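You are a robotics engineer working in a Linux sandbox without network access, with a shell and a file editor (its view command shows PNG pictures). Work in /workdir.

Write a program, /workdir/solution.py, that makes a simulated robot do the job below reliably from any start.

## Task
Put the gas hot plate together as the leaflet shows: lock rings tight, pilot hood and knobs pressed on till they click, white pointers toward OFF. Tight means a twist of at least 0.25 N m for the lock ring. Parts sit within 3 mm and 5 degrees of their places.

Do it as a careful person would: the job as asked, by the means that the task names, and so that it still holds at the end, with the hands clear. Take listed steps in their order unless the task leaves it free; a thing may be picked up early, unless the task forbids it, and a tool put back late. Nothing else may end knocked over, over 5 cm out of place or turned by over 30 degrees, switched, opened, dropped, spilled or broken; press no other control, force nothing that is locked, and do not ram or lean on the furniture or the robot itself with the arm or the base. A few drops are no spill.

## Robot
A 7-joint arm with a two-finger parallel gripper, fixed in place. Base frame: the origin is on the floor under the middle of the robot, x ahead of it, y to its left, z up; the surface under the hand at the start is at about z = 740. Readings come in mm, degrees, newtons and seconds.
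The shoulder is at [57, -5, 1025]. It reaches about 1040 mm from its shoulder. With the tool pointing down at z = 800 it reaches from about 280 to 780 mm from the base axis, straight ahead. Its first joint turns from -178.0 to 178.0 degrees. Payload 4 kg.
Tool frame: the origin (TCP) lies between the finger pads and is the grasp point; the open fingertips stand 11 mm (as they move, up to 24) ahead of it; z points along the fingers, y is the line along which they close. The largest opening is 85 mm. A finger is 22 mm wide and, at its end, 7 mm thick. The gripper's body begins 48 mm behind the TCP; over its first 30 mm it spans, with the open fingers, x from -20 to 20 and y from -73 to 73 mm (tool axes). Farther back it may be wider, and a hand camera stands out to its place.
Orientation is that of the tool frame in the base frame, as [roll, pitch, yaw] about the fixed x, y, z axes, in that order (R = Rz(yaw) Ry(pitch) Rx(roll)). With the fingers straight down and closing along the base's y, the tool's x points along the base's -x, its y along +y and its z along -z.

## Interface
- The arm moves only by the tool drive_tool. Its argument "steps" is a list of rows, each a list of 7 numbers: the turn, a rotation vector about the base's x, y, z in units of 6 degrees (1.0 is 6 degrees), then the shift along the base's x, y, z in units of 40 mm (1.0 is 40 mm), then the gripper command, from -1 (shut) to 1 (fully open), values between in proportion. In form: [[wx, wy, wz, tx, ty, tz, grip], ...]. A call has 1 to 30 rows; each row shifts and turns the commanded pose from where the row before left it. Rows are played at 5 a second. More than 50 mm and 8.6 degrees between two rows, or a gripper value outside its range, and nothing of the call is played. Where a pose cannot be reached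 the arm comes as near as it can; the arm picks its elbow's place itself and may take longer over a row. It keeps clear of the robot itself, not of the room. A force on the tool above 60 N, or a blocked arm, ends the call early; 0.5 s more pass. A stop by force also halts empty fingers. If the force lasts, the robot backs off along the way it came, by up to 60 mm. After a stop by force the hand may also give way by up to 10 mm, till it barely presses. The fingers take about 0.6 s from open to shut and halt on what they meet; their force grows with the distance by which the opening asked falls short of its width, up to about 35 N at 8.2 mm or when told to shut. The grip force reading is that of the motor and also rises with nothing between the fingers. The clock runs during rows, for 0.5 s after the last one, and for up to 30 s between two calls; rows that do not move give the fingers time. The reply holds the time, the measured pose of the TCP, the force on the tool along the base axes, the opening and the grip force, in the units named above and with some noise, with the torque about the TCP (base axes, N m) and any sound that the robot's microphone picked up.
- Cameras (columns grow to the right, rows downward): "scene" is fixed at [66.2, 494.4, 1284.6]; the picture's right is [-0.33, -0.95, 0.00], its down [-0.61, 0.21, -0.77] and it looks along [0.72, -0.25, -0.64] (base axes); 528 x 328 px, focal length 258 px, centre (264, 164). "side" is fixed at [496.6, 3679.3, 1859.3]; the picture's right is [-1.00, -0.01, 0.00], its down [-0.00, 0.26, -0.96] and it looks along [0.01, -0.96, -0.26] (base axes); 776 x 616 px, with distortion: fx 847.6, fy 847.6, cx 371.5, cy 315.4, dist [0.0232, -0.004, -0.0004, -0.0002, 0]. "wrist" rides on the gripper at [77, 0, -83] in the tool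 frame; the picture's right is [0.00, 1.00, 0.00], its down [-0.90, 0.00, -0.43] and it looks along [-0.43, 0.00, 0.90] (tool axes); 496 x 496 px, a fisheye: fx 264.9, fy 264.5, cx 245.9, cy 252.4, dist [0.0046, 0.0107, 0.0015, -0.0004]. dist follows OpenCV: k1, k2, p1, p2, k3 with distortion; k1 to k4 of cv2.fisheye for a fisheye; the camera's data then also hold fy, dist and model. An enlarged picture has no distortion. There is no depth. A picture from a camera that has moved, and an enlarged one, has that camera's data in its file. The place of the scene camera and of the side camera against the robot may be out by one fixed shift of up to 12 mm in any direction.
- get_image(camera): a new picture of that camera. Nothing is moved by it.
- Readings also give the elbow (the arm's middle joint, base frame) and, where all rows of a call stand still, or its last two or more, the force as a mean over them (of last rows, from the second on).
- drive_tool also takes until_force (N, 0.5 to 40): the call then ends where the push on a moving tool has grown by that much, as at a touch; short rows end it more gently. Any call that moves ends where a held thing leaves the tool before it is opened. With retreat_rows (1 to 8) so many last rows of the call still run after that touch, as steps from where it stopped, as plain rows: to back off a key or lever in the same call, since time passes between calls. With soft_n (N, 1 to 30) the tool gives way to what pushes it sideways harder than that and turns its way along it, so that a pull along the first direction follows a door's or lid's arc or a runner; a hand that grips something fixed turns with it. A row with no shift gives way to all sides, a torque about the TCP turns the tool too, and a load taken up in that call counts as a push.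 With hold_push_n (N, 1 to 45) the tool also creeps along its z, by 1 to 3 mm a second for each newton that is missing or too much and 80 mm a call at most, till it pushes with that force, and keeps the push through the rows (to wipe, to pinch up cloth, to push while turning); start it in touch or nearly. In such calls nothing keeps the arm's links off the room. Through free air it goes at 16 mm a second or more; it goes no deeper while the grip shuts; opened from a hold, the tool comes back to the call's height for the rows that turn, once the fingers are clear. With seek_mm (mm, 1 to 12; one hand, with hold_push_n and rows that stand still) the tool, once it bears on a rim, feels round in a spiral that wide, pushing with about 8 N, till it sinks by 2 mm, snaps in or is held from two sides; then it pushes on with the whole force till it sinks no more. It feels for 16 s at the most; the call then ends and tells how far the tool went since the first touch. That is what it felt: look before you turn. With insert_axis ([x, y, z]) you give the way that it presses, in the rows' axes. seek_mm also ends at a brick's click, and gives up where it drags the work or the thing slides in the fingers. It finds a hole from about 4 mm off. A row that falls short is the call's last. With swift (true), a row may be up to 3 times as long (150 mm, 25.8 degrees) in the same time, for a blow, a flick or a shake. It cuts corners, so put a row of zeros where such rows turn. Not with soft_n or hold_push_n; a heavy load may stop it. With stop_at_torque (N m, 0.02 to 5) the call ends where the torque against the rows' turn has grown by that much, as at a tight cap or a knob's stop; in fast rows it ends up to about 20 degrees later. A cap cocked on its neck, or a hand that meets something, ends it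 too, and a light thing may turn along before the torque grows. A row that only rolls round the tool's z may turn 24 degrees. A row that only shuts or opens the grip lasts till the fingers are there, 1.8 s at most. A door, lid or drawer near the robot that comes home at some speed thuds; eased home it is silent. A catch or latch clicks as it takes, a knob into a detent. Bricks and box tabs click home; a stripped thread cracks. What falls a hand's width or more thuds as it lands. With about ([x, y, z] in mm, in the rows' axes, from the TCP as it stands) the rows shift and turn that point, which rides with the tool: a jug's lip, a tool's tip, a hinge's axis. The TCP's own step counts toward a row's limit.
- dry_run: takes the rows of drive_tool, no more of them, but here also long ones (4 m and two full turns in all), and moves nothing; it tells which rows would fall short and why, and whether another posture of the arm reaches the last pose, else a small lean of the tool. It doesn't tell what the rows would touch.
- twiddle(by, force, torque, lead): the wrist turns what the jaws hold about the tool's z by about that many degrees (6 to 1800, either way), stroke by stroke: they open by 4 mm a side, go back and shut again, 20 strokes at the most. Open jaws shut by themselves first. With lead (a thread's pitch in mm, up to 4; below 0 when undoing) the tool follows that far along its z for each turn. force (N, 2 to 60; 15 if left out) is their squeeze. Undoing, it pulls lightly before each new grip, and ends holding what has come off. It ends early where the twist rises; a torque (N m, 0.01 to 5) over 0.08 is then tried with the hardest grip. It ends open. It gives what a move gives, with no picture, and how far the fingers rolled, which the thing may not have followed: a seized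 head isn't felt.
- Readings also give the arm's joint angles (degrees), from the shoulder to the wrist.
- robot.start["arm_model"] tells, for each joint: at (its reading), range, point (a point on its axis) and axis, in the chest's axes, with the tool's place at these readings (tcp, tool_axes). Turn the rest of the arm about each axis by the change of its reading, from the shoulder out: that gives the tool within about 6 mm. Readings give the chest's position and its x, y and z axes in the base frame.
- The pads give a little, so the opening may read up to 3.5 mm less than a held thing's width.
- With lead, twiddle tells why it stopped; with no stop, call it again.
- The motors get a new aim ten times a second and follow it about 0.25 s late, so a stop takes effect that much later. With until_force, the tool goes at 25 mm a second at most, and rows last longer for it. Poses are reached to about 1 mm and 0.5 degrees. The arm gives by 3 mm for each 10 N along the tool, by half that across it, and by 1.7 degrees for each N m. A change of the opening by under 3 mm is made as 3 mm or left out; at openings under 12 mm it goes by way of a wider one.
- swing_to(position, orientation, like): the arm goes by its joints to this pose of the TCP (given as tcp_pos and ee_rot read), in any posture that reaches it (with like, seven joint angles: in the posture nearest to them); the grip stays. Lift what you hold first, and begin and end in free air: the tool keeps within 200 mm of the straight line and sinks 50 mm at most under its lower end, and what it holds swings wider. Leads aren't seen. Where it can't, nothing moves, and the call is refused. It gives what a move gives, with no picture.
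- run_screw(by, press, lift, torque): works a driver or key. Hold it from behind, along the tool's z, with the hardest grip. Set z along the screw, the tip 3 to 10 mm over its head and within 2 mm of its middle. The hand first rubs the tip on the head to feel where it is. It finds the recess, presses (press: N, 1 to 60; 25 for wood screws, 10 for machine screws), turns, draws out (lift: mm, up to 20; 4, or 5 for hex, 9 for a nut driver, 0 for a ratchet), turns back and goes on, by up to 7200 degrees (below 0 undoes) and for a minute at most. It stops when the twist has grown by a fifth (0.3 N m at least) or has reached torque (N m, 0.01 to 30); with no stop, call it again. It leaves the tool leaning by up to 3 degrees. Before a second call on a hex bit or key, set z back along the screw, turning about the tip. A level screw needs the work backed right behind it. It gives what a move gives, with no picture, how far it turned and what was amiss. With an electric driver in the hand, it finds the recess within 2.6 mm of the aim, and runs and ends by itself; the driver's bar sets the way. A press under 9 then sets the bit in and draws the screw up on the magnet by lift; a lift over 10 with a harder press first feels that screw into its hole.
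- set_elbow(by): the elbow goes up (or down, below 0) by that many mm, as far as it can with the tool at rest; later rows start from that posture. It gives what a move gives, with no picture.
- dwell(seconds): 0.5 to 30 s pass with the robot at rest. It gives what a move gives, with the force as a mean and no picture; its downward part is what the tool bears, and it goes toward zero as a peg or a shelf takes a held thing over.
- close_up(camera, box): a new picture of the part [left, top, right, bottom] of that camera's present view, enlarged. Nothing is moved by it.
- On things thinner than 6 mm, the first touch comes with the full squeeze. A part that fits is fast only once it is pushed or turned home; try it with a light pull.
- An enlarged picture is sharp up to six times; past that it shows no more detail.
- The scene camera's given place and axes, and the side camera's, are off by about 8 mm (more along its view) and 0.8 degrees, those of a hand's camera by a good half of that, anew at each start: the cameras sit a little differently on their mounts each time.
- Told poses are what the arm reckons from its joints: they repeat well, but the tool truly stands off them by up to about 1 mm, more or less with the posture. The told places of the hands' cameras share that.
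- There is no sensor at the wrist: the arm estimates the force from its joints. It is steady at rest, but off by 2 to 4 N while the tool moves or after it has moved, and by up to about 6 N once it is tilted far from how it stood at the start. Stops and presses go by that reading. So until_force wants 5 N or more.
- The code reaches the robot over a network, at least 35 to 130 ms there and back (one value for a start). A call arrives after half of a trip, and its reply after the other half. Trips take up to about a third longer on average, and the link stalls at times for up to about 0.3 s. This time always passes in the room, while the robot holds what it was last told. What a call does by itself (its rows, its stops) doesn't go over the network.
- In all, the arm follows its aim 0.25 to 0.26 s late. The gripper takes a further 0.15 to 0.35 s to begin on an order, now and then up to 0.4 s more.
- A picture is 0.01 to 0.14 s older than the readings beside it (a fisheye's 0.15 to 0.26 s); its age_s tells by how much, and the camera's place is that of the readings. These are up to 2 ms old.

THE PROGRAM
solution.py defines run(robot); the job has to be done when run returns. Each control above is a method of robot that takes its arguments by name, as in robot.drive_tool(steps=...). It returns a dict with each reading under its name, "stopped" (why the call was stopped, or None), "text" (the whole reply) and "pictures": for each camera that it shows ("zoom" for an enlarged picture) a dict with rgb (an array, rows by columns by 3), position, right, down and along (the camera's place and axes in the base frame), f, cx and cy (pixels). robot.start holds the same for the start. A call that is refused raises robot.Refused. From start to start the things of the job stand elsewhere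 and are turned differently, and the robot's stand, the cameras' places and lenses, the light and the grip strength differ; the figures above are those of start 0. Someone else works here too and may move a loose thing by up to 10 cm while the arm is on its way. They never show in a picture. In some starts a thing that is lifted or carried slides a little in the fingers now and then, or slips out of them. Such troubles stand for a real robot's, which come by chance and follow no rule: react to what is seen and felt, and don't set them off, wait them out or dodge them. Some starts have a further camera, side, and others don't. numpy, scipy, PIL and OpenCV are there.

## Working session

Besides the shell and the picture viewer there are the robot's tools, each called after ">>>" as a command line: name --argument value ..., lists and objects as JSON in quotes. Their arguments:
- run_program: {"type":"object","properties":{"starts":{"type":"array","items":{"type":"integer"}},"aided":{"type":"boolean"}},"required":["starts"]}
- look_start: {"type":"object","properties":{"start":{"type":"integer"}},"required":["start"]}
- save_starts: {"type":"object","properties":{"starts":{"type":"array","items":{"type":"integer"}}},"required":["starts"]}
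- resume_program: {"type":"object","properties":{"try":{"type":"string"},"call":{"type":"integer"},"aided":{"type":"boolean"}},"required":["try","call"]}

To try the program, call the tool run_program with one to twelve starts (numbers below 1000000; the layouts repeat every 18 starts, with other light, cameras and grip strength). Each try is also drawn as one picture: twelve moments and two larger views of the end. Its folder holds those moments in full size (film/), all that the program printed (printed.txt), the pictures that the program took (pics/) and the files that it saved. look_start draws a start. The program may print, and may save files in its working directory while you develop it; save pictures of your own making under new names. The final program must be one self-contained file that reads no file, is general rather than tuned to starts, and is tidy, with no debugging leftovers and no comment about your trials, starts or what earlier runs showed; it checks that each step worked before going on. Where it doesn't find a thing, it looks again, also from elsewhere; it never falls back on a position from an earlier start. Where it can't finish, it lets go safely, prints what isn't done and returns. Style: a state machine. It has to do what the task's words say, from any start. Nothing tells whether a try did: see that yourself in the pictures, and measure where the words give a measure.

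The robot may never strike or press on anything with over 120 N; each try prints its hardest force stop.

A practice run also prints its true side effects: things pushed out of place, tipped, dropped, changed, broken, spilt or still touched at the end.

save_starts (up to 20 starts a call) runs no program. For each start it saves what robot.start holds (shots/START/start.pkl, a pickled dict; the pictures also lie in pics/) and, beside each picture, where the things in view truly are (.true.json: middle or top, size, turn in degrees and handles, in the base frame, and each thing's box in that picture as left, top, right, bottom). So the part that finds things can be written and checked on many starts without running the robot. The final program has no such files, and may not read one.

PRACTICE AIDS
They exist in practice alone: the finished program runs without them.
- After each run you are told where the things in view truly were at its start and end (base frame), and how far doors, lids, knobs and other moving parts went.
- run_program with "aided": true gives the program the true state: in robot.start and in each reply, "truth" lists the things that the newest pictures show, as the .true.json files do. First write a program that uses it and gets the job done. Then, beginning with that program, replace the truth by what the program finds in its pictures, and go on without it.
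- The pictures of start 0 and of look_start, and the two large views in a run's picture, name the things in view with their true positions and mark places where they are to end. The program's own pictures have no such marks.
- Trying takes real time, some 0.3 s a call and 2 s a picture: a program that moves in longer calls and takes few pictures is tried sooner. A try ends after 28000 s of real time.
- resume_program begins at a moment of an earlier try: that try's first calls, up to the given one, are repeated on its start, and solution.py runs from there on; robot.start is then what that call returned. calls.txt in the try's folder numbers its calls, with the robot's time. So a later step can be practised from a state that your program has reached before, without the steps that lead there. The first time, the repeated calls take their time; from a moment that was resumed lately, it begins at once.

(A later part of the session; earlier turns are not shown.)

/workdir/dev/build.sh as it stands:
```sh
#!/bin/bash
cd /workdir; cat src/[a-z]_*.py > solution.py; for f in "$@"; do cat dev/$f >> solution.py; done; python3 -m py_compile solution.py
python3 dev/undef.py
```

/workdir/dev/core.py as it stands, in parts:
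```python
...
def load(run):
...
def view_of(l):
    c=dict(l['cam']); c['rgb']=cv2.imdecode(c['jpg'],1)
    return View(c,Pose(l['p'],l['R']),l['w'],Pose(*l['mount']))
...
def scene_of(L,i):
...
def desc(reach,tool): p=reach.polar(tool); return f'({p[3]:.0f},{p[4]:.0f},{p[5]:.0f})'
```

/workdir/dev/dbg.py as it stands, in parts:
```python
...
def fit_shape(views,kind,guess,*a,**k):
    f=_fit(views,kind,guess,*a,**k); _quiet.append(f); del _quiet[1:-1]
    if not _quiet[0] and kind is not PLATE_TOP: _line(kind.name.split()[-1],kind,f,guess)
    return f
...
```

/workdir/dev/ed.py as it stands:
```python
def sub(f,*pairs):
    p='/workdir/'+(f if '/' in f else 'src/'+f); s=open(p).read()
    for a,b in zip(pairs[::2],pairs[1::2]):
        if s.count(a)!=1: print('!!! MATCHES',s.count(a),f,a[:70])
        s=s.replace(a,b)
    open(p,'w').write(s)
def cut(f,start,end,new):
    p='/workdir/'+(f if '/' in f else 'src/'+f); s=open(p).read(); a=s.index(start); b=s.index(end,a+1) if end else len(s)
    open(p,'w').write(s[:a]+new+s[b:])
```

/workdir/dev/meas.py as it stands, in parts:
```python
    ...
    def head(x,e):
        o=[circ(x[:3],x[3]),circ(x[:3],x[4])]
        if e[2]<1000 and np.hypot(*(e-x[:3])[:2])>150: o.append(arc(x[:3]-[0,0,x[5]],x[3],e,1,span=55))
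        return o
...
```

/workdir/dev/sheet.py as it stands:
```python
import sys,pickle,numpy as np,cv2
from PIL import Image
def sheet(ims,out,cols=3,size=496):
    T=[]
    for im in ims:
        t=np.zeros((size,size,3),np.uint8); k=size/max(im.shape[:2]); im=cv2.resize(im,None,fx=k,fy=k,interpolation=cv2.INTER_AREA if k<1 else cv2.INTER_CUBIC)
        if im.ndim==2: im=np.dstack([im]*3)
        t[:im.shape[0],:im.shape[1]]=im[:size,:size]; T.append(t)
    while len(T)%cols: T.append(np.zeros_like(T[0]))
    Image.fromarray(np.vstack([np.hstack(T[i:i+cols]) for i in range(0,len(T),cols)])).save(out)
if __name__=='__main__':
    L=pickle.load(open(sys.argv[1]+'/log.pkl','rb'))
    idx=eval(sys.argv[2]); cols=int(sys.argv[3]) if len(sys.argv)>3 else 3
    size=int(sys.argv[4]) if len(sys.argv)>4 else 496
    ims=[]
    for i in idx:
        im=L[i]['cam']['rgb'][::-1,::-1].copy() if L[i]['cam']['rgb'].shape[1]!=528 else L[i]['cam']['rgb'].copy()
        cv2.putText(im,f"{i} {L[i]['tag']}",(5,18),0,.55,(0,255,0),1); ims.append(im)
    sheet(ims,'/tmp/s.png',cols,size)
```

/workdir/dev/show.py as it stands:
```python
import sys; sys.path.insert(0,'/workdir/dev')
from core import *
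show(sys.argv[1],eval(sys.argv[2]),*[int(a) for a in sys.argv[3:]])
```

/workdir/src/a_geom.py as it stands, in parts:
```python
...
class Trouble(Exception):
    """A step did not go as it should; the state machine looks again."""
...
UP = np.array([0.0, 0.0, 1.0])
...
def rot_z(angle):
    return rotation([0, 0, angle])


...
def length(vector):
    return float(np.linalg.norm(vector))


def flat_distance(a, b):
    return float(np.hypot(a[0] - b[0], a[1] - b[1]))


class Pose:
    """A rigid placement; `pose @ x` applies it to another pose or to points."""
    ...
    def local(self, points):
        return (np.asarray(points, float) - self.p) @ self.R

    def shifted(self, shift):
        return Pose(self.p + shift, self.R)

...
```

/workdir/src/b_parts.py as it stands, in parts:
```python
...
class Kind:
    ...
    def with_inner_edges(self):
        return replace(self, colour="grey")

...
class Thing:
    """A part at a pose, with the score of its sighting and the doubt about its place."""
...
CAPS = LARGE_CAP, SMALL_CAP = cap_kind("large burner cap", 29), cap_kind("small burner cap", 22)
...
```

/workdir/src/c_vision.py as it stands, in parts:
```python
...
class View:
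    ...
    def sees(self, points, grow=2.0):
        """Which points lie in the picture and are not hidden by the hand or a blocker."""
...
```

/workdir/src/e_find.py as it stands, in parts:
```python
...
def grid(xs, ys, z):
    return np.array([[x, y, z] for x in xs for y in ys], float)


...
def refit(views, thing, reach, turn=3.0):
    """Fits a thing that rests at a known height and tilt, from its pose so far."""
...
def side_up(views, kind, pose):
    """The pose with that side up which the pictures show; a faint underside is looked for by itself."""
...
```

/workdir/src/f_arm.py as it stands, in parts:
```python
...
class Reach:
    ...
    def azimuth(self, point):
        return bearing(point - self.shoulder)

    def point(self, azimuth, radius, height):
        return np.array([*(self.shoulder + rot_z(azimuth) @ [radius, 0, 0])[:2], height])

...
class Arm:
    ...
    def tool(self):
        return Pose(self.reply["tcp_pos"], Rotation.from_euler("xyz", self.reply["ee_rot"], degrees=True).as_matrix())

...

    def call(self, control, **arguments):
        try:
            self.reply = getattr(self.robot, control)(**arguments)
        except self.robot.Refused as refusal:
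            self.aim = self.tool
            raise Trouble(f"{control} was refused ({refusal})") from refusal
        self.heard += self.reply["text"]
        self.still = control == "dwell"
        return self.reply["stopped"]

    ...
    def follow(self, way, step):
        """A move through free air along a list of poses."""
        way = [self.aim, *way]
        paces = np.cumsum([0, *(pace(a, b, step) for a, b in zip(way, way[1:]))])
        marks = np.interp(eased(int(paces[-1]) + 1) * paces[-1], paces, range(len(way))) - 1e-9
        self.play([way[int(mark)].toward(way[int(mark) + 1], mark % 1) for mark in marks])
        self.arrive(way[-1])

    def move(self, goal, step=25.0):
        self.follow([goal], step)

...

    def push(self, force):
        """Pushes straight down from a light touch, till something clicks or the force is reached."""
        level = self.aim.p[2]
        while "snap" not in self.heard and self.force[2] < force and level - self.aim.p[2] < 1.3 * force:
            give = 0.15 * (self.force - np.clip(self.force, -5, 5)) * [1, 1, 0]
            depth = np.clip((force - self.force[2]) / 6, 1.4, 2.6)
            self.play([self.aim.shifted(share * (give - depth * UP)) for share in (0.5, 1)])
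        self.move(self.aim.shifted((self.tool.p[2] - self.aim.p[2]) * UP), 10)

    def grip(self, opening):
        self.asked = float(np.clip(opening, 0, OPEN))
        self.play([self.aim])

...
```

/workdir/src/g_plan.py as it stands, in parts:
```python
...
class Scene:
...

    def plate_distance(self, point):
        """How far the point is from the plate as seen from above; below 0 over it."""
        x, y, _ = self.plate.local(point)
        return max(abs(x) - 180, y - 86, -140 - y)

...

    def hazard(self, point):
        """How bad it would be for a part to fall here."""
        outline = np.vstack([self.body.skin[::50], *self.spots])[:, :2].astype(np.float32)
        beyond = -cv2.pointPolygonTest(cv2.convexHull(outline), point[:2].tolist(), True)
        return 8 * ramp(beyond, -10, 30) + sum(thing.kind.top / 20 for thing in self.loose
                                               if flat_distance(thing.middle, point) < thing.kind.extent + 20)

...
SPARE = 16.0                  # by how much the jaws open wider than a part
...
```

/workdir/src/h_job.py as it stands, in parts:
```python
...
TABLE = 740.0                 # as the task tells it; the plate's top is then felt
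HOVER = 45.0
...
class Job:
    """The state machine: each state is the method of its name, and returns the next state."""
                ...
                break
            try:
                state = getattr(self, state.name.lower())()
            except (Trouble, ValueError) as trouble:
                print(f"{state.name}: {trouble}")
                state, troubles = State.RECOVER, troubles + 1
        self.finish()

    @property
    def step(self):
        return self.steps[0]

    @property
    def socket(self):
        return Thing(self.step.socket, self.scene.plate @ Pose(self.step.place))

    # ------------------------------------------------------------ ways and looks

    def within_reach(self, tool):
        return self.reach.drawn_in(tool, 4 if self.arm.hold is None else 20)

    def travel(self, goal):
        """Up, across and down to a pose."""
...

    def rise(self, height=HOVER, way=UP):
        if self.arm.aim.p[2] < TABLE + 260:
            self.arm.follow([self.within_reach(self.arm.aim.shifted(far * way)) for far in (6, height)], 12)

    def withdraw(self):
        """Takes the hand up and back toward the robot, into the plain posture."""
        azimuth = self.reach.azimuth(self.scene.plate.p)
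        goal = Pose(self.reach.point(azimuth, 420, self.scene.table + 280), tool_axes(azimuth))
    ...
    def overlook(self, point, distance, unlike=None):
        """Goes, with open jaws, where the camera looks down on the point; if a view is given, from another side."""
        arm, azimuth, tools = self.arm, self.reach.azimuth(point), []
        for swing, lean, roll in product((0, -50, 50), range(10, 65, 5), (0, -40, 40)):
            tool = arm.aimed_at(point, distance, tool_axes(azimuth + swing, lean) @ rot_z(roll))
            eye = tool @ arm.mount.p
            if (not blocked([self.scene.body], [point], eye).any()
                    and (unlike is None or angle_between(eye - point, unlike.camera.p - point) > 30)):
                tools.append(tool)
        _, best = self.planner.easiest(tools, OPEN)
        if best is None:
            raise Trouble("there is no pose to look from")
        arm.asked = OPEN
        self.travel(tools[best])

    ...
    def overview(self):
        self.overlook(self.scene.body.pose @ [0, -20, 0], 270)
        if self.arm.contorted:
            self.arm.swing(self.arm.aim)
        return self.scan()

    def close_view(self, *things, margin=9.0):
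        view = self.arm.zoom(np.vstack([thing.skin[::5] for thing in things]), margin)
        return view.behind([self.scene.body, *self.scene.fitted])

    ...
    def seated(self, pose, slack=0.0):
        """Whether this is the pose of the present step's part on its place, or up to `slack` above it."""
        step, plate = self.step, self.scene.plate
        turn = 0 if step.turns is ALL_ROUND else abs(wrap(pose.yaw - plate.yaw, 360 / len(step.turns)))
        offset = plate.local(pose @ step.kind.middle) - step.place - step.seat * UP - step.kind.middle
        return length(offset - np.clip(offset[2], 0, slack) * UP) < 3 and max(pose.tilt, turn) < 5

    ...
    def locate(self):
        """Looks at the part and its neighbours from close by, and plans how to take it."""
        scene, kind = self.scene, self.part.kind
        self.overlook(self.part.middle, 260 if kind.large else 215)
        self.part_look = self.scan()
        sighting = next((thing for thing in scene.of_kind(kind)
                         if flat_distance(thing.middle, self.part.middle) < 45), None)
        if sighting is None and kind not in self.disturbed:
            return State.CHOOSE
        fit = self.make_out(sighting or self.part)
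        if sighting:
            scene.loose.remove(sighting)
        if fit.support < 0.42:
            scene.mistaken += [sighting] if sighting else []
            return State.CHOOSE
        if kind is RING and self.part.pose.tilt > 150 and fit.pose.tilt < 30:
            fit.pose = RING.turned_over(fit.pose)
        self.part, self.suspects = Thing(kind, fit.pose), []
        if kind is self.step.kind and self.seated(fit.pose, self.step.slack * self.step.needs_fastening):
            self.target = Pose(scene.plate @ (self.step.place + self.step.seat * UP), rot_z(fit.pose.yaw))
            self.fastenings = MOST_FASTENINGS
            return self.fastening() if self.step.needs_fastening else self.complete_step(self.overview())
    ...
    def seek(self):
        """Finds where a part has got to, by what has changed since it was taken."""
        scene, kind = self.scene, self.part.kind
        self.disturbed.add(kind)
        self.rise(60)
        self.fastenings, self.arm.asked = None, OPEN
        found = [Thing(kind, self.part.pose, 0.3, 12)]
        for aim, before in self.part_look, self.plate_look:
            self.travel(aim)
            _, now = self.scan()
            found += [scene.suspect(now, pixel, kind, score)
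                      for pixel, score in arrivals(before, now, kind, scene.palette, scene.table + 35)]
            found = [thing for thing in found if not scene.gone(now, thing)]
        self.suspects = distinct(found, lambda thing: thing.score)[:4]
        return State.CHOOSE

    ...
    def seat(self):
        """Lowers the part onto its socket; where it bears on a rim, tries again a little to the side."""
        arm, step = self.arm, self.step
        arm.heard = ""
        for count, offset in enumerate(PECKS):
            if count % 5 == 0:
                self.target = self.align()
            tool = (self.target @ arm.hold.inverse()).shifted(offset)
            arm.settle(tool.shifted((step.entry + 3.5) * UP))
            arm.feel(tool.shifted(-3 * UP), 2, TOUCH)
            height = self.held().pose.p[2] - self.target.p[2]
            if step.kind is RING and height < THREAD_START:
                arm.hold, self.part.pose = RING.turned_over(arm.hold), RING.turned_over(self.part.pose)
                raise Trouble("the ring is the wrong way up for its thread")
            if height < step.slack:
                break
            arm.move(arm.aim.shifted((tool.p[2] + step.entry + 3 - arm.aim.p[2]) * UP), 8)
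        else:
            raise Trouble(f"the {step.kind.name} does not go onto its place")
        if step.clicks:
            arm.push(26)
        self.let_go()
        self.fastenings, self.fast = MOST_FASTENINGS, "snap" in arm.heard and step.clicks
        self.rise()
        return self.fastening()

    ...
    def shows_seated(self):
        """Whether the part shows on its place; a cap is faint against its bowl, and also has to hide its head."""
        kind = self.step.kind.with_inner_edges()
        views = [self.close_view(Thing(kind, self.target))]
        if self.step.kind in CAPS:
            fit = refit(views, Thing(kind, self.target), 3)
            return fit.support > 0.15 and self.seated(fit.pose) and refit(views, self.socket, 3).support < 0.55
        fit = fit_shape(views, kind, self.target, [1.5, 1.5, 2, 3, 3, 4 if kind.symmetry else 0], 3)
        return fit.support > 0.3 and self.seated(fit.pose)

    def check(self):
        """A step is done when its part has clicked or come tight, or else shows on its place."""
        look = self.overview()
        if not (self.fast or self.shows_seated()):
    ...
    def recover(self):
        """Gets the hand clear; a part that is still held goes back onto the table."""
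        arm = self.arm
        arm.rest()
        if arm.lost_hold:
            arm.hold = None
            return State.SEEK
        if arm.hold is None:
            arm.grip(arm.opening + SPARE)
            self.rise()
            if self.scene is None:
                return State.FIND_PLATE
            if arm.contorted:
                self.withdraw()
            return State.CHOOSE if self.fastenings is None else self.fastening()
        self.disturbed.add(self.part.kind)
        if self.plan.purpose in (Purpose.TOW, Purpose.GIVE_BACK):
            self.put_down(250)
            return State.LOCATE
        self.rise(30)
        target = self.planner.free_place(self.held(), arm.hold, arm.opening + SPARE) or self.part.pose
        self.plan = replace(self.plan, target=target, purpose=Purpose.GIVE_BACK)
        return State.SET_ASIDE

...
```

```bash
cd /workdir && n=$(grep -n "fell short" runs/022_start67/out.txt | head -1 | cut -d: -f1); sed -n "$((n-12)),$((n+4))p" runs/022_start67/out.txt | cut -c1-230; c=$(grep "fell short" runs/022_start67/out.txt | head -1 | sed -E 's/.*\| #([0-9]+).*/\1/'); awk -v c=$c '{n=substr($1,2)+0; if(n>=c-14 && n<=c+3) print}' runs/022_start67/trace.txt | sed -E 's/ T \[[^]]*\]//' | cut -c1-300; python3 -c "
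import pickle;print(pickle.load(open('shots/0/start.pkl','rb'))['arm_model']['range'])"; grep -n "fell short\|no pose" runs/022_start67/out.txt | tail -3 | cut -c1-200
```

```text
LOCATE lock ring #408 t=736.4
   pic 107 TUMBLED s0.96 d [-0.6 -0.1 -0.3] turn [ 0. -0. -0.] tilt 0.0 
   plan SET_ASIDE65  31.9 w48 (-29,-58,-27) (-50,-3,94)
PICK lock ring #417 t=745.5
   pic 108 ring s0.96 d [ 0.2 -0.3  0. ] turn [ 0. -0. -0.] tilt 180.0 
   pic 109 ring s0.96 d [ 0.1 -0.3  0.1] turn [ 0. -0. -0.] tilt 180.0 
   pic 110 hold s0.98 d [0.5 0.4 0.1] turn [0.1 0.1 0.1] tilt 179.7 err [-0.3 -0.6 -0.5] true yaw 66.0 tilt 180 foot 784.0
SET_ASIDE lock ring #428 t=776.0
      #430 drive_tool [333.3, 446.2, 824.7] F [1.0, 4.4, -3.6] w 47.2 out of reach, approached as far as the arm can: row 21 (row 21: joint 7 at its end (1 is at the shoulder); short by 1.0 mm and 7.0 degrees)
   feel True left [6.23 0.78 6.26] F [1.3, 3.9, -1.0] above seat 1.7
LOCATE lock ring #439 t=795.5
      #440 drive_tool [334.0, 445.7, 829.7] F [0.7, 4.1, -3.1] w 85.3 out of reach, approached as far as the arm can: row 2 (row 2: joint 7 at its end (1 is at the shoulder); short by 8.0 mm and 0.0 degrees)
   TROUBLE the arm fell short | #441 dwell   797.6 [333.8, 445.8, 829.6] [148.1, 38.2, 144.9] F [0.6, 4.1, -3.0] T [-0.54, -0.26, -0.56] w 85.3 0.1
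RECOVER lock ring #441 t=797.6
      #443 drive_tool [333.8, 445.0, 842.2] F [1.7, 4.6, -2.6] w 85.3 out of reach, approached as far as the arm can: row 3 (row 3: joint 7 at its end (1 is at the shoulder); short by 10.0 mm and 1.0 degrees)
   TROUBLE the arm fell short | #444 dwell   800.6 [333.9, 444.9, 842.0] [146.9, 38.1, 144.1] F [1.7, 4.6, -2.6] T [-0.57, -0.09, -0.51] w 85.3 0.0
RECOVER lock ring #444 t=800.6
#427 dwell   776.0 [337.2, 434.9, 804.9] [-179.6, -64.9, 44.7] F [0.6, 4.7, -2.1] w 47.2 30.5 q [85.0, 62.7, 17.7, 141.6, -20.3, -79.1, -25.3]
#428 close_up pic 110 pick ring
#429 drive_tool 1  777.1 [337.0, 434.7, 824.8] [-179.6, -64.9, 44.7] F [-0.1, 4.5, -1.9] w 47.2 30.0 q [85.1, 58.5, 18.3, 142.8, -19.5, -76.6, -23.8]
#430 drive_tool 25  783.7 [333.3, 446.2, 824.7] [148.8, 38.4, 145.2] F [1.0, 4.4, -3.6] w 47.2 30.1 out of reach, approached as far as the arm can: row 21 (row 21: joint 7 at its end (1 is at the shoulder); short by 1.0 mm and 7.0 degrees) q [73.2, 46.0, -14.6, 113.5, -90.2, -55.4, 175.8]
#431 dwell   784.8 [333.8, 446.2, 825.4] [148.7, 38.4, 145.2] F [0.8, 3.6, -3.3] w 47.2 29.7 q [73.2, 45.9, -14.5, 113.6, -90.1, -55.3, 175.7]
#432 drive_tool 1  785.5 [333.5, 446.6, 816.7] [148.7, 38.5, 145.2] F [1.4, 3.5, -2.6] w 47.2 30.2 q [73.5, 47.0, -14.2, 113.6, -89.1, -55.3, 174.3]
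#433 dwell   786.6 [333.6, 446.5, 816.5] [148.7, 38.4, 145.2] F [1.4, 3.6, -2.8] w 47.2 29.9 q [73.4, 47.1, -14.2, 113.6, -89.1, -55.3, 174.3]
#434 drive_tool 4  788.0 [333.8, 446.3, 786.5] [148.7, 38.5, 145.3] F [1.3, 4.0, -2.6] w 47.2 29.9 q [74.1, 51.2, -13.2, 113.4, -85.6, -55.1, 169.4]
#435 dwell   789.0 [333.8, 446.2, 786.9] [148.7, 38.4, 145.2] F [1.3, 3.9, -2.6] w 47.2 30.0 q [74.1, 51.1, -13.2, 113.4, -85.6, -55.1, 169.4]
#436 drive_tool 10 {'until_force': 5} 791.5 [334.0, 446.3, 774.0] [148.6, 38.4, 145.2] F [1.3, 3.9, -1.0] w 47.2 29.9 stopped in row 9: the force on the tool changed by as much as was asked q [74.4, 53.0, -12.7, 113.2, -84.2, -55.0, 167.5]
#437 drive_tool 1  792.6 [334.0, 446.3, 774.0] [148.6, 38.4, 145.2] F [1.4, 3.9, -1.2] w 63.2 0.1 q [74.4, 53.0, -12.7, 113.2, -84.2, -55.0, 167.5]
#438 drive_tool 6  794.4 [333.5, 446.5, 818.6] [148.6, 38.4, 145.2] F [1.6, 3.7, -2.0] w 63.2 0.1 q [73.7, 46.7, -13.8, 113.7, -89.4, -54.9, 174.5]
#439 dwell   795.5 [333.4, 446.4, 818.2] [148.7, 38.4, 145.2] F [1.4, 3.7, -2.1] w 63.2 0.0 q [73.8, 46.8, -13.8, 113.6, -89.4, -55.0, 174.5]
#440 drive_tool 4  796.5 [334.0, 445.7, 829.7] [148.1, 38.2, 144.9] F [0.7, 4.1, -3.1] w 85.3 0.1 out of reach, approached as far as the arm can: row 2 (row 2: joint 7 at its end (1 is at the shoulder); short by 8.0 mm and 0.0 degrees) q [73.5, 45.1, -14.0, 114.0, -90.0, -54.9, 175.4]
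#441 dwell   797.6 [333.8, 445.8, 829.6] [148.1, 38.2, 144.9] F [0.6, 4.1, -3.0] w 85.3 0.1 q [73.5, 45.2, -14.0, 114.0, -90.0, -54.9, 175.4]
#442 drive_tool 1  798.3 [333.8, 445.8, 829.6] [148.1, 38.2, 144.9] F [0.6, 4.1, -3.1] w 85.3 0.1 q [73.5, 45.2, -14.0, 114.0, -90.0, -54.9, 175.4]
#443 drive_tool 6  799.5 [333.8, 445.0, 842.2] [146.9, 38.1, 144.1] F [1.7, 4.6, -2.6] w 85.3 0.0 out of reach, approached as far as the arm can: row 3 (row 3: joint 7 at its end (1 is at the shoulder); short by 10.0 mm and 1.0 degrees) q [75.2, 43.2, -11.8, 114.8, -90.8, -53.6, 175.4]
#444 dwell   800.6 [333.9, 444.9, 842.0] [146.9, 38.1, 144.1] F [1.7, 4.6, -2.6] w 85.3 0.0 q [75.2, 43.3, -11.8, 114.8, -90.8, -53.6, 175.4]
[[-175.0, 175.0], [-126.0, 126.0], [-175.0, 175.0], [2.0, 145.0], [-175.0, 175.0], [-117.0, 117.0], [-175.0, 175.0]]
234:   TROUBLE the arm fell short | #498 dwell   852.6 [333.2, 430.7, 996.7] [130.7, 32.0, 134.3] F [1.3, 3.7, -2.8] T [-0.39, 0.04, -0.58] w 85.3 0.0
237:   TROUBLE the arm fell short | #501 dwell   855.8 [333.5, 429.7, 1008.6] [129.2, 31.4, 133.5] F [1.0, 3.9, -2.2] T [-0.41, -0.04, -0.53] w 85.3 0.1
494:   TROUBLE there is no pose to look from | #1053 dwell   1978.0 [584.8, 295.3, 982.6] [179.8, -9.6, 29.3] F [-0.4, 0.9, -1.4] T [-0.2, -0.12, -0.1] w 85.3 0.1
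```

```bash
cd /workdir && n=$(grep -n "DROPPED gas knob" runs/022_start64/out.txt | tail -1 | cut -d: -f1); sed -n "$((n-3)),+14p" runs/022_start64/out.txt | cut -c1-230; grep "pic " runs/022_start64/trace.txt | grep -n "seek knob" | tail -3
```

```text
   pic 252 knob s0.84 d [-0.   0.5  0. ] turn [ 0. -0.  0.] tilt 0.0 err [-0.7  0.3  0.6] true yaw -61.0 tilt 0 foot 740.0
   pic 253 hold s0.88 d [-0.2 -0.4 -0. ] turn [ 0.1 -1.  -0.2] tilt 0.9 err [-0.4 -0.2 -0.4] true yaw -61.0 tilt 0 foot 784.0
SEAT gas knob #976 t=1939.1
   DROPPED gas knob at [ 312.5 -451.7  908.5] row 16 of 20
   TROUBLE the part has slipped from the fingers | #979 dwell   1947.7 [312.5, -451.7, 908.5] [-178.5, 9.0, -38.1] F [0.4, -1.7, -1.1] T [-0.09, 0.13, 0.03] w 0.0 23.5
RECOVER gas knob #979 t=1947.7
SEEK gas knob #979 t=1947.7
   suspects [] [([498.0, -307.0, 827.0], 0), ([309.0, -451.0, 823.0], 0)]
SURVEY gas knob #986 t=1960.4
   loose []
SURVEY gas knob #1092 t=2102.5
   loose []
GIVEUP gas knob
FINISH  #1198 t=2244.7
234:#894 get_image pic 233 seek knob
255:#983 get_image pic 254 seek knob
256:#986 get_image pic 255 seek knob
```

```bash
cd /workdir/dev && grep "pic " ../runs/022_start64/trace.txt | awk '{print $4,$5,$6,$2}' | sed -n '244,257p' | tr '\n' ';'; python3 show.py 022_start64 "[247,248,254,255]" 4 400
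```

```text
243 pick knob close_up;244 pick knob close_up;245 pick knob close_up;246 seat knob close_up;247 check knob get_image;248 locate knob get_image;249 locate knob close_up;250 locate knob close_up;251 pick knob close_up;252 pick knob close_up;253 pick knob close_up;254 seek knob get_image;255 seek knob get_image;256 survey knob get_image;
```

View /tmp/s.png

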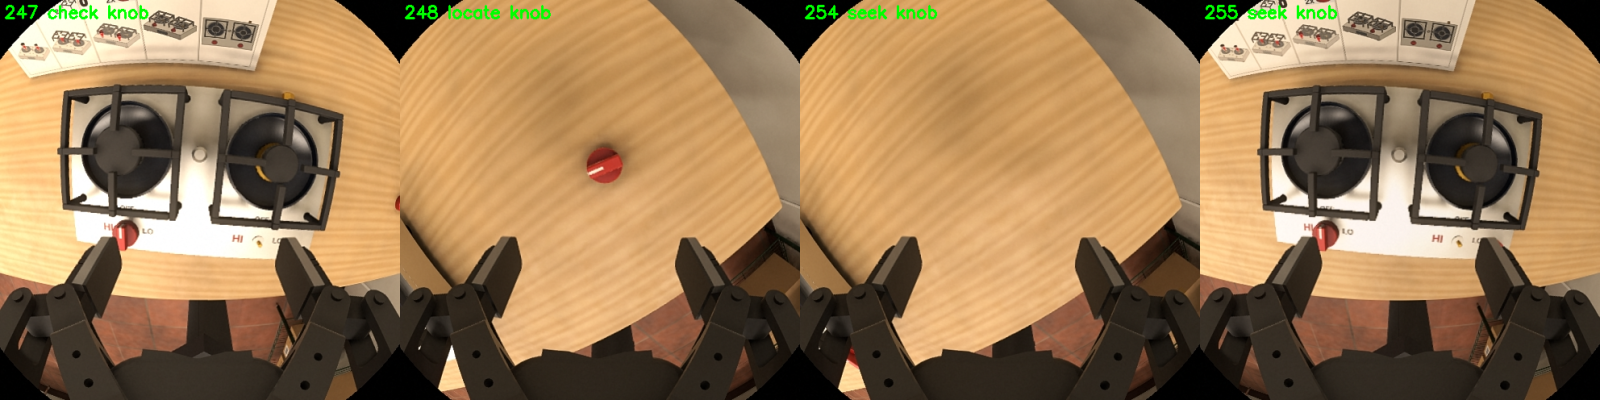

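```bash
cd /workdir/dev && cat > tover.py <<'E'
exec(open('/workdir/dev/core.py').read())
for d in sorted(glob.glob('/workdir/runs/02[01]_*')):
    L=load(d); i=[j for j,l in enumerate(L) if l['tag']=='check knob' and l['cam'].get('model')=='fisheye'][0]
    sc,reach=scene_of(L,i); v=view_of(L[i]); pts=sc.plate@grid(range(-175,176,10),range(-135,86,10),10)
    out=[f"{d[-7:]} knobs {'near' if sc.plate.local(reach.shoulder)[1]<0 else 'far '} r{flat_distance(sc.plate.p,reach.shoulder):.0f} lean {desc(reach,v.tool)}"]
    for back in 0,20,35,50:
        w=copy(v); s=rot_z(reach.azimuth(sc.plate.p))@[-back,0,0]; w.tool=v.tool.shifted(s); w.camera=v.camera.shifted(s)
        out.append(f'{100*(1-w.sees(pts,5).mean()):.1f}')
    print(*out)
E
python3 tover.py
```

```text
start42 knobs near r692 lean (0,-10,0) 8.7 5.1 2.5 1.3
start45 knobs near r682 lean (-0,-10,0) 6.5 4.0 2.9 1.8
start47 knobs near r619 lean (-0,-10,-0) 6.0 2.5 0.6 0.0
start48 knobs near r570 lean (-0,-10,-0) 8.9 4.6 1.2 0.0
start50 knobs near r571 lean (-0,-10,-0) 8.3 4.6 2.4 0.6
start53 knobs near r671 lean (-0,-10,-0) 6.6 3.6 2.3 1.2
start36 knobs near r651 lean (-0,-10,-0) 7.9 3.5 1.1 0.0
start37 knobs near r560 lean (0,-10,0) 9.2 4.8 2.2 0.0
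start38 knobs near r678 lean (0,-10,1) 9.3 5.2 1.9 0.6
start39 knobs near r649 lean (0,-10,1) 7.1 3.0 0.5 0.0
start40 knobs far  r663 lean (-0,-10,-0) 8.5 4.2 1.9 0.1
start41 knobs near r635 lean (0,-10,0) 8.7 4.5 1.9 0.0
start43 knobs near r587 lean (-0,-10,-0) 4.8 1.8 0.6 0.0
start44 knobs far  r589 lean (-0,-10,-1) 4.0 1.4 0.2 0.0
start46 knobs near r630 lean (-0,-10,0) 5.3 1.8 0.5 0.0
start49 knobs near r654 lean (0,-10,-0) 6.3 3.4 1.8 1.1
start51 knobs far  r518 lean (0,-10,0) 6.6 2.9 0.6 0.0
start52 knobs near r698 lean (-0,-10,-0) 8.3 4.5 1.6 0.6
```

```bash
cd /workdir/dev && python3 - <<'E'
from ed import *
sub('h_job.py','''        self.overlook(self.scene.body.pose @ [0, -20, 0], 270)
''','''        """Scans from where the plate's top shows clear of the fingers."""
        middle = self.scene.plate @ [0, -20, 0]
        self.overlook(middle - 40 * rot_z(self.reach.azimuth(middle))[:, 0], 270)
''','''        found = [Thing(kind, self.part.pose, 0.3, 12)]
''','''        found = [Thing(kind, self.part.pose, 0.3, 12), scene.beneath(hand, kind)]
''','''        scene, kind = self.scene, self.part.kind
        self.disturbed.add(kind)
        self.rise(60)
''','''        scene, kind, hand = self.scene, self.part.kind, self.arm.tool.p
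        self.disturbed.add(kind)
        self.rise(60)
''','''            if height < step.slack:
                break
            arm.move(arm.aim.shifted((tool.p[2] + step.entry + 3 - arm.aim.p[2]) * UP), 8)
''','''            if height < step.slack:
                break
            if height > step.entry + 5:
                raise Trouble(f"the {step.kind.name} meets something above its place")
            arm.move(arm.aim.shifted((tool.p[2] + step.entry + 3 - arm.aim.p[2]) * UP), 8)
''','''        """Whether the part shows on its place; a cap is faint against its bowl, and also has to hide its head."""
        kind = self.step.kind.with_inner_edges()
        views = [self.close_view(Thing(kind, self.target))]
        if self.step.kind in CAPS:
            fit = refit(views, Thing(kind, self.target), 3)
            return fit.support > 0.15 and self.seated(fit.pose) and refit(views, self.socket, 3).support < 0.55
        fit = fit_shape(views, kind, self.target, [1.5, 1.5, 2, 3, 3, 4 if kind.symmetry else 0], 3)
        return fit.support > 0.3 and self.seated(fit.pose)
''','''        """Whether the part shows on its place; a cap is faint against its bowl, and also has to hide its head."""
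        kind = self.step.kind
        part = Thing(kind.with_inner_edges(), self.target)
        views = [self.close_view(part)]
        if kind in CAPS:
            fit = refit(views, part, 3)
            shows = fit.support > 0.15 and refit(views, self.socket, 3).support < 0.55
        else:
            fit = fit_shape(views, part.kind, part.pose, [1.5, 1.5, 2, 3, 3, 4 if kind.symmetry else 0], 3)
            shows = fit.support > 0.3
        return shows and self.seated(side_up(views, kind, fit.pose))
''','''            arm.grip(arm.opening + SPARE)
            self.rise()
            if self.scene is None:''','''            arm.grip(arm.opening + SPARE)
            arm.unwind()
            self.rise()
            if self.scene is None:''')
sub('f_arm.py','''    def push(self, force):''','''    def unwind(self):
        """Rolls the hand back if the last joint stands at its stop."""
        last = self.reply["joint angles"][6]
        if abs(last) > 172:
            self.move(self.aim @ Pose(R=rot_z(np.copysign(35, last))))

    def push(self, force):''')
sub('g_plan.py','''    def hazard(self, point):''','''    def beneath(self, point, kind):
        """A part that may have fallen straight down from a point."""
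        level = self.table if self.plate_distance(point) > 0 else self.plate.p[2]
        return Thing(kind, Pose([*point[:2], level]), 0.1, 20)

    def hazard(self, point):''')
E
./build.sh dbg.py drop.py; awk 'length>120' ../src/*.py
```

```text
(no output)
```

```bash
cd /workdir/dev && python3 - <<'E'
from ed import *
sub('h_job.py','''            arm.unwind()
''','','''    def rise(self, height=HOVER, way=UP):
        if self.arm.aim.p[2] < TABLE + 260:
            self.arm.follow([self.within_reach(self.arm.aim.shifted(far * way)) for far in (6, height)], 12)
''','''    def rise(self, height=HOVER, way=UP):
        """Lifts the hand; a last joint that is wound up rolls back on the way."""
        arm = self.arm
        if arm.aim.p[2] < TABLE + 260:
            arm.follow([self.within_reach(arm.aim.shifted(far * way) @ Pose(R=rot_z(0.3 * far * arm.winding)))
                        for far in (6, height)], 12)
''','''        if fit.support < 0.42:
            scene.mistaken''','''        if fit.support < 0.42 or scene.has_fitted(Thing(kind, fit.pose)):
            scene.mistaken''')
cut('f_arm.py','    def unwind(self):','    def push(self, force):','')
sub('f_arm.py','''    def call(self, control, **arguments):''','''    @property
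    def winding(self):
        """The side, 1 or -1, on which the last joint nears its stop in a contorted posture; else 0."""
        last = self.reply["joint angles"][6]
        return np.sign(last) if self.contorted and abs(last) > 140 else 0

    def call(self, control, **arguments):''')
sub('g_plan.py','''    def plate_distance(self, point):''','''    def has_fitted(self, thing):
        return any(other.kind is thing.kind and length(other.middle - thing.middle) < 5 for other in self.fitted)

    def plate_distance(self, point):''')
E
./build.sh dbg.py drop.py; awk 'length>120' ../src/*.py; sed -n 486,498p ../runs/022_start67/out.txt | cut -c1-220; grep -n "^#43[5-9]\|^#44[0]" ../runs/022_start67/trace.txt | cut -c1-60; grep -n "^43[6-9]\|^ *43[6-9]" ../runs/022_start67/calls.txt | cut -c1-100
```

```text
   pic 256 hold s0.86 d [-0.5  0.  -0.1] turn [ 0.5 -0.9  0. ] tilt 0.6 err [-0.4  0.   0. ] true yaw -106.0 tilt 0 foot 785.0
SEAT gas knob #1044 t=1959.9
   DROPPED gas knob at [615.4 132.3 907.6] row 9 of 13
   TROUBLE the part has slipped from the fingers | #1047 dwell   1967.0 [615.4, 132.3, 907.6] [179.2, 0.4, 28.8] F [0.6, 0.6, 0.1] T [-0.19, 0.23, 0.16] w 0.0 24.8
RECOVER gas knob #1047 t=1967.0
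SEEK gas knob #1047 t=1967.0
   suspects [(array([608., 151., 789.]), 2.74), (array([618., 106., 789.]), 2.72)] [([483.0, 323.0, 827.0], 0), ([617.0, 127.0, 823.0], 0)]
LOCATE gas knob #1054 t=1978.0
   TROUBLE there is no pose to look from | #1053 dwell   1978.0 [584.8, 295.3, 982.6] [179.8, -9.6, 29.3] F [-0.4, 0.9, -1.4] T [-0.2, -0.12, -0.1] w 85.3 0.1
RECOVER gas knob #1054 t=1978.0
LOCATE gas knob #1056 t=1982.4
   pic 261 TUMBLED s0.83 d [-0.1 -0.9  0.1] turn [-0. -0. -2.] tilt 0.0 err [-0.2  1.   0.7] true yaw -62.0 tilt 0 foot 810.0
   plan FIT0  0.8 w11.5 (-0,-0,15) (-0,0,21)
435:#435 dwell   789.0 [333.8, 446.2, 786.9] [148.7, 38.4, 1
436:#436 drive_tool 10 {'until_force': 5} 791.5 [334.0, 446.
437:#437 drive_tool 1  792.6 [334.0, 446.3, 774.0] [148.6, 3
438:#438 drive_tool 6  794.4 [333.5, 446.5, 818.6] [148.6, 3
439:#439 dwell   795.5 [333.4, 446.4, 818.2] [148.7, 38.4, 1
440:#440 drive_tool 4  796.5 [334.0, 445.7, 829.7] [148.1, 3
436:436 791.5 s drive_tool
437:437 792.6 s drive_tool
438:438 794.4 s drive_tool
439:439 795.5 s dwell
```

```bash
cd /workdir/dev && python3 - <<'E'
from ed import *
sub('h_job.py','''        arm, azimuth, tools = self.arm, self.reach.azimuth(point), []
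''','''        arm, azimuth, tools = self.arm, self.reach.azimuth(point), []
        if self.scene.plate_distance(point) < 0:
            point = np.array([*point[:2], max(point[2], self.scene.plate.p[2])])
''')
E
cat > wind.py <<'E'

def run(robot):
    j=Job(robot); a=j.arm
    for h in 45,150:
        try: j.rise(h)
        except Trouble as t: print('TROUBLE',t)
        print(np.round(a.tool.p),a.reply['joint angles'],a.winding)
E
./build.sh wind.py
```

```text
(no output)
```

>>> resume_program --try "022_start67" --call 437 --aided true

```text
start 67: the program ran to its end; ended at 798 s after 2 calls; force stops 0; side effects: none; picture: runs/023_start67/film.png
truly, at the start (base frame, mm): gas hot plate middle [614.0, 311.0, 786.0], turned -51.0 degrees; drip bowl middle [295.0, 411.0, 748.0], turned -52.0 degrees; large burner head middle [541.0, 60.0, 752.0], turned -21.0 degrees; large burner cap middle [423.0, 197.0, 747.0], turned 103.0 degrees; pan grate middle [422.0, 607.0, 771.0], turned 124.0 degrees; drip bowl middle [746.0, 55.0, 748.0], turned -41.0 degrees; small burner head middle [361.0, 289.0, 752.0], turned -93.0 degrees; small burner cap middle [500.0, 141.0, 747.0], turned -16.0 degrees; pan grate middle [901.0, 173.0, 771.0], turned 122.0 degrees; lock ring middle [271.0, 644.0, 746.0], turned 132.0 degrees; gas knob middle [236.0, 523.0, 753.0], turned -167.0 degrees; lock ring middle [991.0, -40.0, 746.0], turned 83.0 degrees; gas knob middle [654.0, -41.0, 753.0], turned -106.0 degrees; pilot hood middle [277.0, 287.0, 749.0], turned -115.0 degrees
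truly, at the end (base frame, mm): gas hot plate middle [614.0, 312.0, 786.0], turned -51.0 degrees; drip bowl middle [571.0, 394.0, 818.0], turned -76.0 degrees; large burner head middle [541.0, 60.0, 752.0], turned -21.0 degrees; large burner cap middle [423.0, 197.0, 747.0], turned 103.0 degrees; pan grate middle [422.0, 607.0, 771.0], turned 124.0 degrees; drip bowl middle [687.0, 251.0, 818.0], turned 14.0 degrees; small burner head middle [361.0, 289.0, 752.0], turned -93.0 degrees; small burner cap middle [500.0, 141.0, 747.0], turned -16.0 degrees; pan grate middle [901.0, 173.0, 771.0], turned 122.0 degrees; lock ring middle [570.0, 394.0, 819.0], turned 29.0 degrees; gas knob middle [236.0, 523.0, 753.0], turned -167.0 degrees; lock ring middle [330.0, 454.0, 746.0], turned -13.0 degrees; gas knob middle [654.0, -41.0, 753.0], turned -106.0 degrees; pilot hood middle [628.0, 323.0, 825.0], turned -137.0 degrees
[334. 446. 818.] [73.7, 46.9, -14.0, 113.5, -89.5, -55.5, 160.9] 1.0
[333. 447. 968.] [71.0, 28.3, -17.3, 108.3, -108.3, -58.8, 143.4] 1.0
```

```bash
cd /workdir/dev && sed -i 's/^SEED=2/SEED=5/' drop.py && ./build.sh dbg.py drop.py
```

```text
(no output)
```

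>>> run_program --starts '[73,77,80,86]' --aided true

```text
start 73: the program ran to its end; ended at 2016 s after 1050 calls; force stops 0; side effects: none; picture: runs/024_start73/film.png
truly, at the start (base frame, mm): gas hot plate middle [602.0, -4.0, 786.0], turned -90.0 degrees; drip bowl middle [398.0, 301.0, 748.0], turned 89.0 degrees; large burner head middle [419.0, -180.0, 752.0], turned -96.0 degrees; large burner cap middle [519.0, 257.0, 747.0], turned -52.0 degrees; pan grate middle [673.0, 319.0, 771.0], turned 23.0 degrees; drip bowl middle [481.0, -289.0, 748.0], turned -91.0 degrees; small burner head middle [429.0, 417.0, 752.0], turned 1.0 degrees; small burner cap middle [419.0, -8.0, 747.0], turned -147.0 degrees; pan grate middle [677.0, -329.0, 771.0], turned -165.0 degrees; lock ring middle [475.0, 488.0, 746.0], turned 114.0 degrees; gas knob middle [573.0, 472.0, 753.0], turned -64.0 degrees; lock ring middle [430.0, -440.0, 746.0], turned -44.0 degrees; gas knob middle [624.0, -491.0, 753.0], turned -151.0 degrees; pilot hood middle [400.0, -71.0, 749.0], turned 96.0 degrees
truly, at the end (base frame, mm): gas hot plate middle [602.0, -4.0, 786.0], turned -90.0 degrees; drip bowl middle [621.0, -97.0, 818.0], turned 52.0 degrees; large burner head middle [621.0, 88.0, 832.0], turned -139.0 degrees; large burner cap middle [622.0, 89.0, 844.0], turned -82.0 degrees; pan grate middle [620.0, -96.0, 833.0], turned 0.0 degrees; drip bowl middle [621.0, 89.0, 818.0], turned -25.0 degrees; small burner head middle [621.0, -96.0, 832.0], turned -66.0 degrees; small burner cap middle [621.0, -96.0, 844.0], turned 17.0 degrees; pan grate middle [621.0, 89.0, 833.0], turned 180.0 degrees; lock ring middle [621.0, 88.0, 819.0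], turned -68.0 degrees; gas knob middle [509.0, 88.0, 827.0], turned -90.0 degrees; lock ring middle [620.0, -96.0, 819.0], turned -101.0 degrees; gas knob middle [508.0, -96.0, 827.0], turned -90.0 degrees; pilot hood middle [620.0, -4.0, 825.0], turned 17.0 degrees
SEAT: the part has slipped from the fingers
PICK: the drip bowl is not where it was
SEAT: the part has slipped from the fingers
SEAT: the part has slipped from the fingers
PICK: the drip bowl does not sit well in the fingers
SEAT: the part has slipped from the fingers
SEAT: the ring is the wrong way up for its thread
SET_ASIDE: no clear way was found
SET_ASIDE: no clear way was found
SEAT: the part has slipped from the fingers
SEAT: the part has slipped from the fingers
SEAT: the part has slipped from the fingers
SEAT: the part has slipped from the fingers
SEAT: the part has slipped from the fingers
SEAT: the part has slipped from the fingers
SEAT: the part has slipped from the fingers
SEAT: the part has slipped from the fingers
SEAT: the part has slipped from the fingers
The hot plate is put together.

start 77: the program ran to its end; ended at 2157 s after 1055 calls; force stops 0; side effects: none; picture: runs/024_start77/film.png
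truly, at the start (base frame, mm): gas hot plate middle [676.0, -12.0, 786.0], turned -92.0 degrees; drip bowl middle [477.0, 281.0, 748.0], turned -90.0 degrees; large burner head middle [492.0, -170.0, 752.0], turned -102.0 degrees; large burner cap middle [454.0, 89.0, 747.0], turned -65.0 degrees; pan grate middle [750.0, 283.0, 771.0], turned -83.0 degrees; drip bowl middle [473.0, -290.0, 748.0], turned -82.0 degrees; small burner head middle [579.0, 246.0, 752.0], turned -82.0 degrees; small burner cap middle [471.0, -84.0, 747.0], turned 108.0 degrees; pan grate middle [712.0, -353.0, 771.0], turned 102.0 degrees; lock ring middle [470.0, 426.0, 746.0], turned -6.0 degrees; gas knob middle [645.0, 498.0, 753.0], turned -148.0 degrees; lock ring middle [513.0, -520.0, 746.0], turned 114.0 degrees; gas knob middle [435.0, -437.0, 753.0], turned -175.0 degrees; pilot hood middle [423.0, -22.0, 749.0], turned -179.0 degrees
truly, at the end (base frame, mm): gas hot plate middle [676.0, -12.0, 786.0], turned -93.0 degrees; drip bowl middle [699.0, 79.0, 818.0], turned -112.0 degrees; large burner head middle [698.0, 79.0, 832.0], turned -26.0 degrees; large burner cap middle [699.0, 80.0, 844.0], turned -65.0 degrees; pan grate middle [699.0, 79.0, 833.0], turned -92.0 degrees; drip bowl middle [690.0, -105.0, 818.0], turned -52.0 degrees; small burner head middle [691.0, -105.0, 832.0], turned 122.0 degrees; small burner cap middle [691.0, -105.0, 844.0], turned 120.0 degrees; pan grate middle [690.0, -105.0, 833.0], turned 87.0 degrees; lock ring middle [698.0, 79.0, 819.0], turned -47.0 degrees; gas knob middle [586.0, 84.0, 827.0], turned -93.0 degrees; lock ring middle [690.0, -105.0, 819.0], turned 171.0 degrees; gas knob middle [578.0, -100.0, 827.0], turned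 -92.0 degrees; pilot hood middle [694.0, -13.0, 825.0], turned -109.0 degrees
SEAT: the part has slipped from the fingers
SEAT: the part has slipped from the fingers
SEAT: the part has slipped from the fingers
SEAT: the part has slipped from the fingers
SEAT: the part has slipped from the fingers
SEAT: stopped in row 20: the held thing left the tool; the commanded pose is now the measured one
SEAT: the part has slipped from the fingers
SEAT: the part has slipped from the fingers
SET_ASIDE: no clear way was found
SEAT: the part has slipped from the fingers
SEAT: the part has slipped from the fingers
SEAT: the part has slipped from the fingers
SEAT: the part has slipped from the fingers
SET_ASIDE: the part has slipped from the fingers
SEAT: the part has slipped from the fingers
SEAT: the part has slipped from the fingers
The hot plate is put together.

start 80: the program ran to its end; ended at 2231 s after 966 calls; force stops 0; side effects: none; picture: runs/024_start80/film.png
truly, at the start (base frame, mm): gas hot plate middle [654.0, 118.0, 786.0], turned 94.0 degrees; drip bowl middle [511.0, 435.0, 748.0], turned -90.0 degrees; large burner head middle [393.0, -73.0, 752.0], turned -5.0 degrees; large burner cap middle [442.0, 173.0, 747.0], turned -166.0 degrees; pan grate middle [777.0, 484.0, 771.0], turned -119.0 degrees; drip bowl middle [453.0, -230.0, 748.0], turned 76.0 degrees; small burner head middle [423.0, 271.0, 752.0], turned -90.0 degrees; small burner cap middle [460.0, 77.0, 747.0], turned -89.0 degrees; pan grate middle [646.0, -222.0, 771.0], turned 105.0 degrees; lock ring middle [544.0, 546.0, 746.0], turned -9.0 degrees; gas knob middle [460.0, 537.0, 753.0], turned -11.0 degrees; lock ring middle [459.0, -437.0, 746.0], turned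 29.0 degrees; gas knob middle [480.0, -367.0, 753.0], turned -12.0 degrees; pilot hood middle [428.0, -12.0, 749.0], turned 149.0 degrees
truly, at the end (base frame, mm): gas hot plate middle [654.0, 118.0, 786.0], turned 94.0 degrees; drip bowl middle [629.0, 209.0, 818.0], turned 165.0 degrees; large burner head middle [643.0, 25.0, 832.0], turned 15.0 degrees; large burner cap middle [644.0, 25.0, 844.0], turned -148.0 degrees; pan grate middle [630.0, 209.0, 833.0], turned -176.0 degrees; drip bowl middle [644.0, 25.0, 818.0], turned 112.0 degrees; small burner head middle [630.0, 209.0, 832.0], turned -159.0 degrees; small burner cap middle [631.0, 209.0, 844.0], turned -162.0 degrees; pan grate middle [644.0, 25.0, 833.0], turned -176.0 degrees; lock ring middle [630.0, 209.0, 819.0], turned -47.0 degrees; gas knob middle [720.0, 244.0, 828.0], turned 95.0 degrees; lock ring middle [643.0, 25.0, 819.0], turned 46.0 degrees; gas knob middle [755.0, 33.0, 827.0], turned 94.0 degrees; pilot hood middle [636.0, 117.0, 825.0], turned -12.0 degrees
SEAT: the part has slipped from the fingers
SEAT: the part has slipped from the fingers
SEAT: the part has slipped from the fingers
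SEAT: the part has slipped from the fingers
SEAT: the part has slipped from the fingers
SEAT: the part has slipped from the fingers
SEAT: the part has slipped from the fingers
SEAT: the part has slipped from the fingers
SEAT: the part has slipped from the fingers
SEAT: the part has slipped from the fingers
SEAT: the part has slipped from the fingers
SEAT: the part has slipped from the fingers
SEAT: the part has slipped from the fingers
LOCATE: the gas knob lies where the hand cannot take it
LOCATE: the gas knob lies where the hand cannot take it
LOCATE: the gas knob lies where the hand cannot take it
LOCATE: the gas knob lies where the hand cannot take it
LOCATE: the gas knob lies where the hand cannot take it
LOCATE: the gas knob lies where the hand cannot take it
LOCATE: the gas knob lies where the hand cannot take it
LOCATE: the gas knob lies where the hand cannot take it
LOCATE: the gas knob lies where the hand cannot take it
The hot plate is put together.

start 86: the program ran to its end; ended at 2379 s after 1203 calls; force stops 0; side effects: none; picture: runs/024_start86/film.png
truly, at the start (base frame, mm): gas hot plate middle [611.0, -52.0, 786.0], turned -89.0 degrees; drip bowl middle [418.0, 257.0, 748.0], turned -88.0 degrees; large burner head middle [401.0, -181.0, 752.0], turned -81.0 degrees; large burner cap middle [402.0, 64.0, 747.0], turned -41.0 degrees; pan grate middle [666.0, 234.0, 771.0], turned 167.0 degrees; drip bowl middle [443.0, -339.0, 748.0], turned -95.0 degrees; small burner head middle [529.0, 250.0, 752.0], turned -140.0 degrees; small burner cap middle [439.0, -52.0, 747.0], turned -31.0 degrees; pan grate middle [670.0, -351.0, 771.0], turned 154.0 degrees; lock ring middle [508.0, 383.0, 746.0], turned -65.0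 degrees; gas knob middle [428.0, 421.0, 753.0], turned 68.0 degrees; lock ring middle [484.0, -457.0, 746.0], turned -110.0 degrees; gas knob middle [401.0, -468.0, 753.0], turned 154.0 degrees; pilot hood middle [522.0, 168.0, 749.0], turned 136.0 degrees
truly, at the end (base frame, mm): gas hot plate middle [611.0, -53.0, 786.0], turned -90.0 degrees; drip bowl middle [628.0, 41.0, 818.0], turned -177.0 degrees; large burner head middle [629.0, 40.0, 832.0], turned -64.0 degrees; large burner cap middle [629.0, 39.0, 844.0], turned -49.0 degrees; pan grate middle [630.0, -145.0, 833.0], turned -179.0 degrees; drip bowl middle [631.0, -144.0, 818.0], turned -61.0 degrees; small burner head middle [630.0, -144.0, 832.0], turned -161.0 degrees; small burner cap middle [631.0, -144.0, 844.0], turned 70.0 degrees; pan grate middle [629.0, 40.0, 833.0], turned -179.0 degrees; lock ring middle [628.0, 40.0, 819.0], turned 68.0 degrees; gas knob middle [516.0, 39.0, 827.0], turned -90.0 degrees; lock ring middle [630.0, -144.0, 819.0], turned -97.0 degrees; gas knob middle [518.0, -145.0, 827.0], turned -89.0 degrees; pilot hood middle [620.0, 89.0, 824.0], turned -21.0 degrees
PICK: the fingers met something
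SEAT: the part has slipped from the fingers
PICK: the pilot hood is not where it was
PICK: the pilot hood is not where it was
PICK: the pilot hood is not where it was
PICK: the pilot hood is not where it was
PICK: the pilot hood is not where it was
PICK: the pilot hood is not where it was
PICK: the pilot hood is not where it was
PICK: the pilot hood is not where it was
SEAT: the part has slipped from the fingers
PICK: the drip bowl does not sit well in the fingers
SEAT: the part has slipped from the fingers
PICK: the drip bowl is not where it was
SEAT: the part has slipped from the fingers
TIGHTEN: the fingers met something
SEAT: the part has slipped from the fingers
SEAT: the part has slipped from the fingers
SEAT: the part has slipped from the fingers
SEAT: the part has slipped from the fingers
SEAT: the part has slipped from the fingers
PICK: the small burner cap is not where it was
SEAT: the part has slipped from the fingers
SEAT: the part has slipped from the fingers
SEAT: the part has slipped from the fingers
SEAT: the part has slipped from the fingers
PICK: the part has slipped from the fingers
Not done: lock ring (on its place, but maybe not fast)
```

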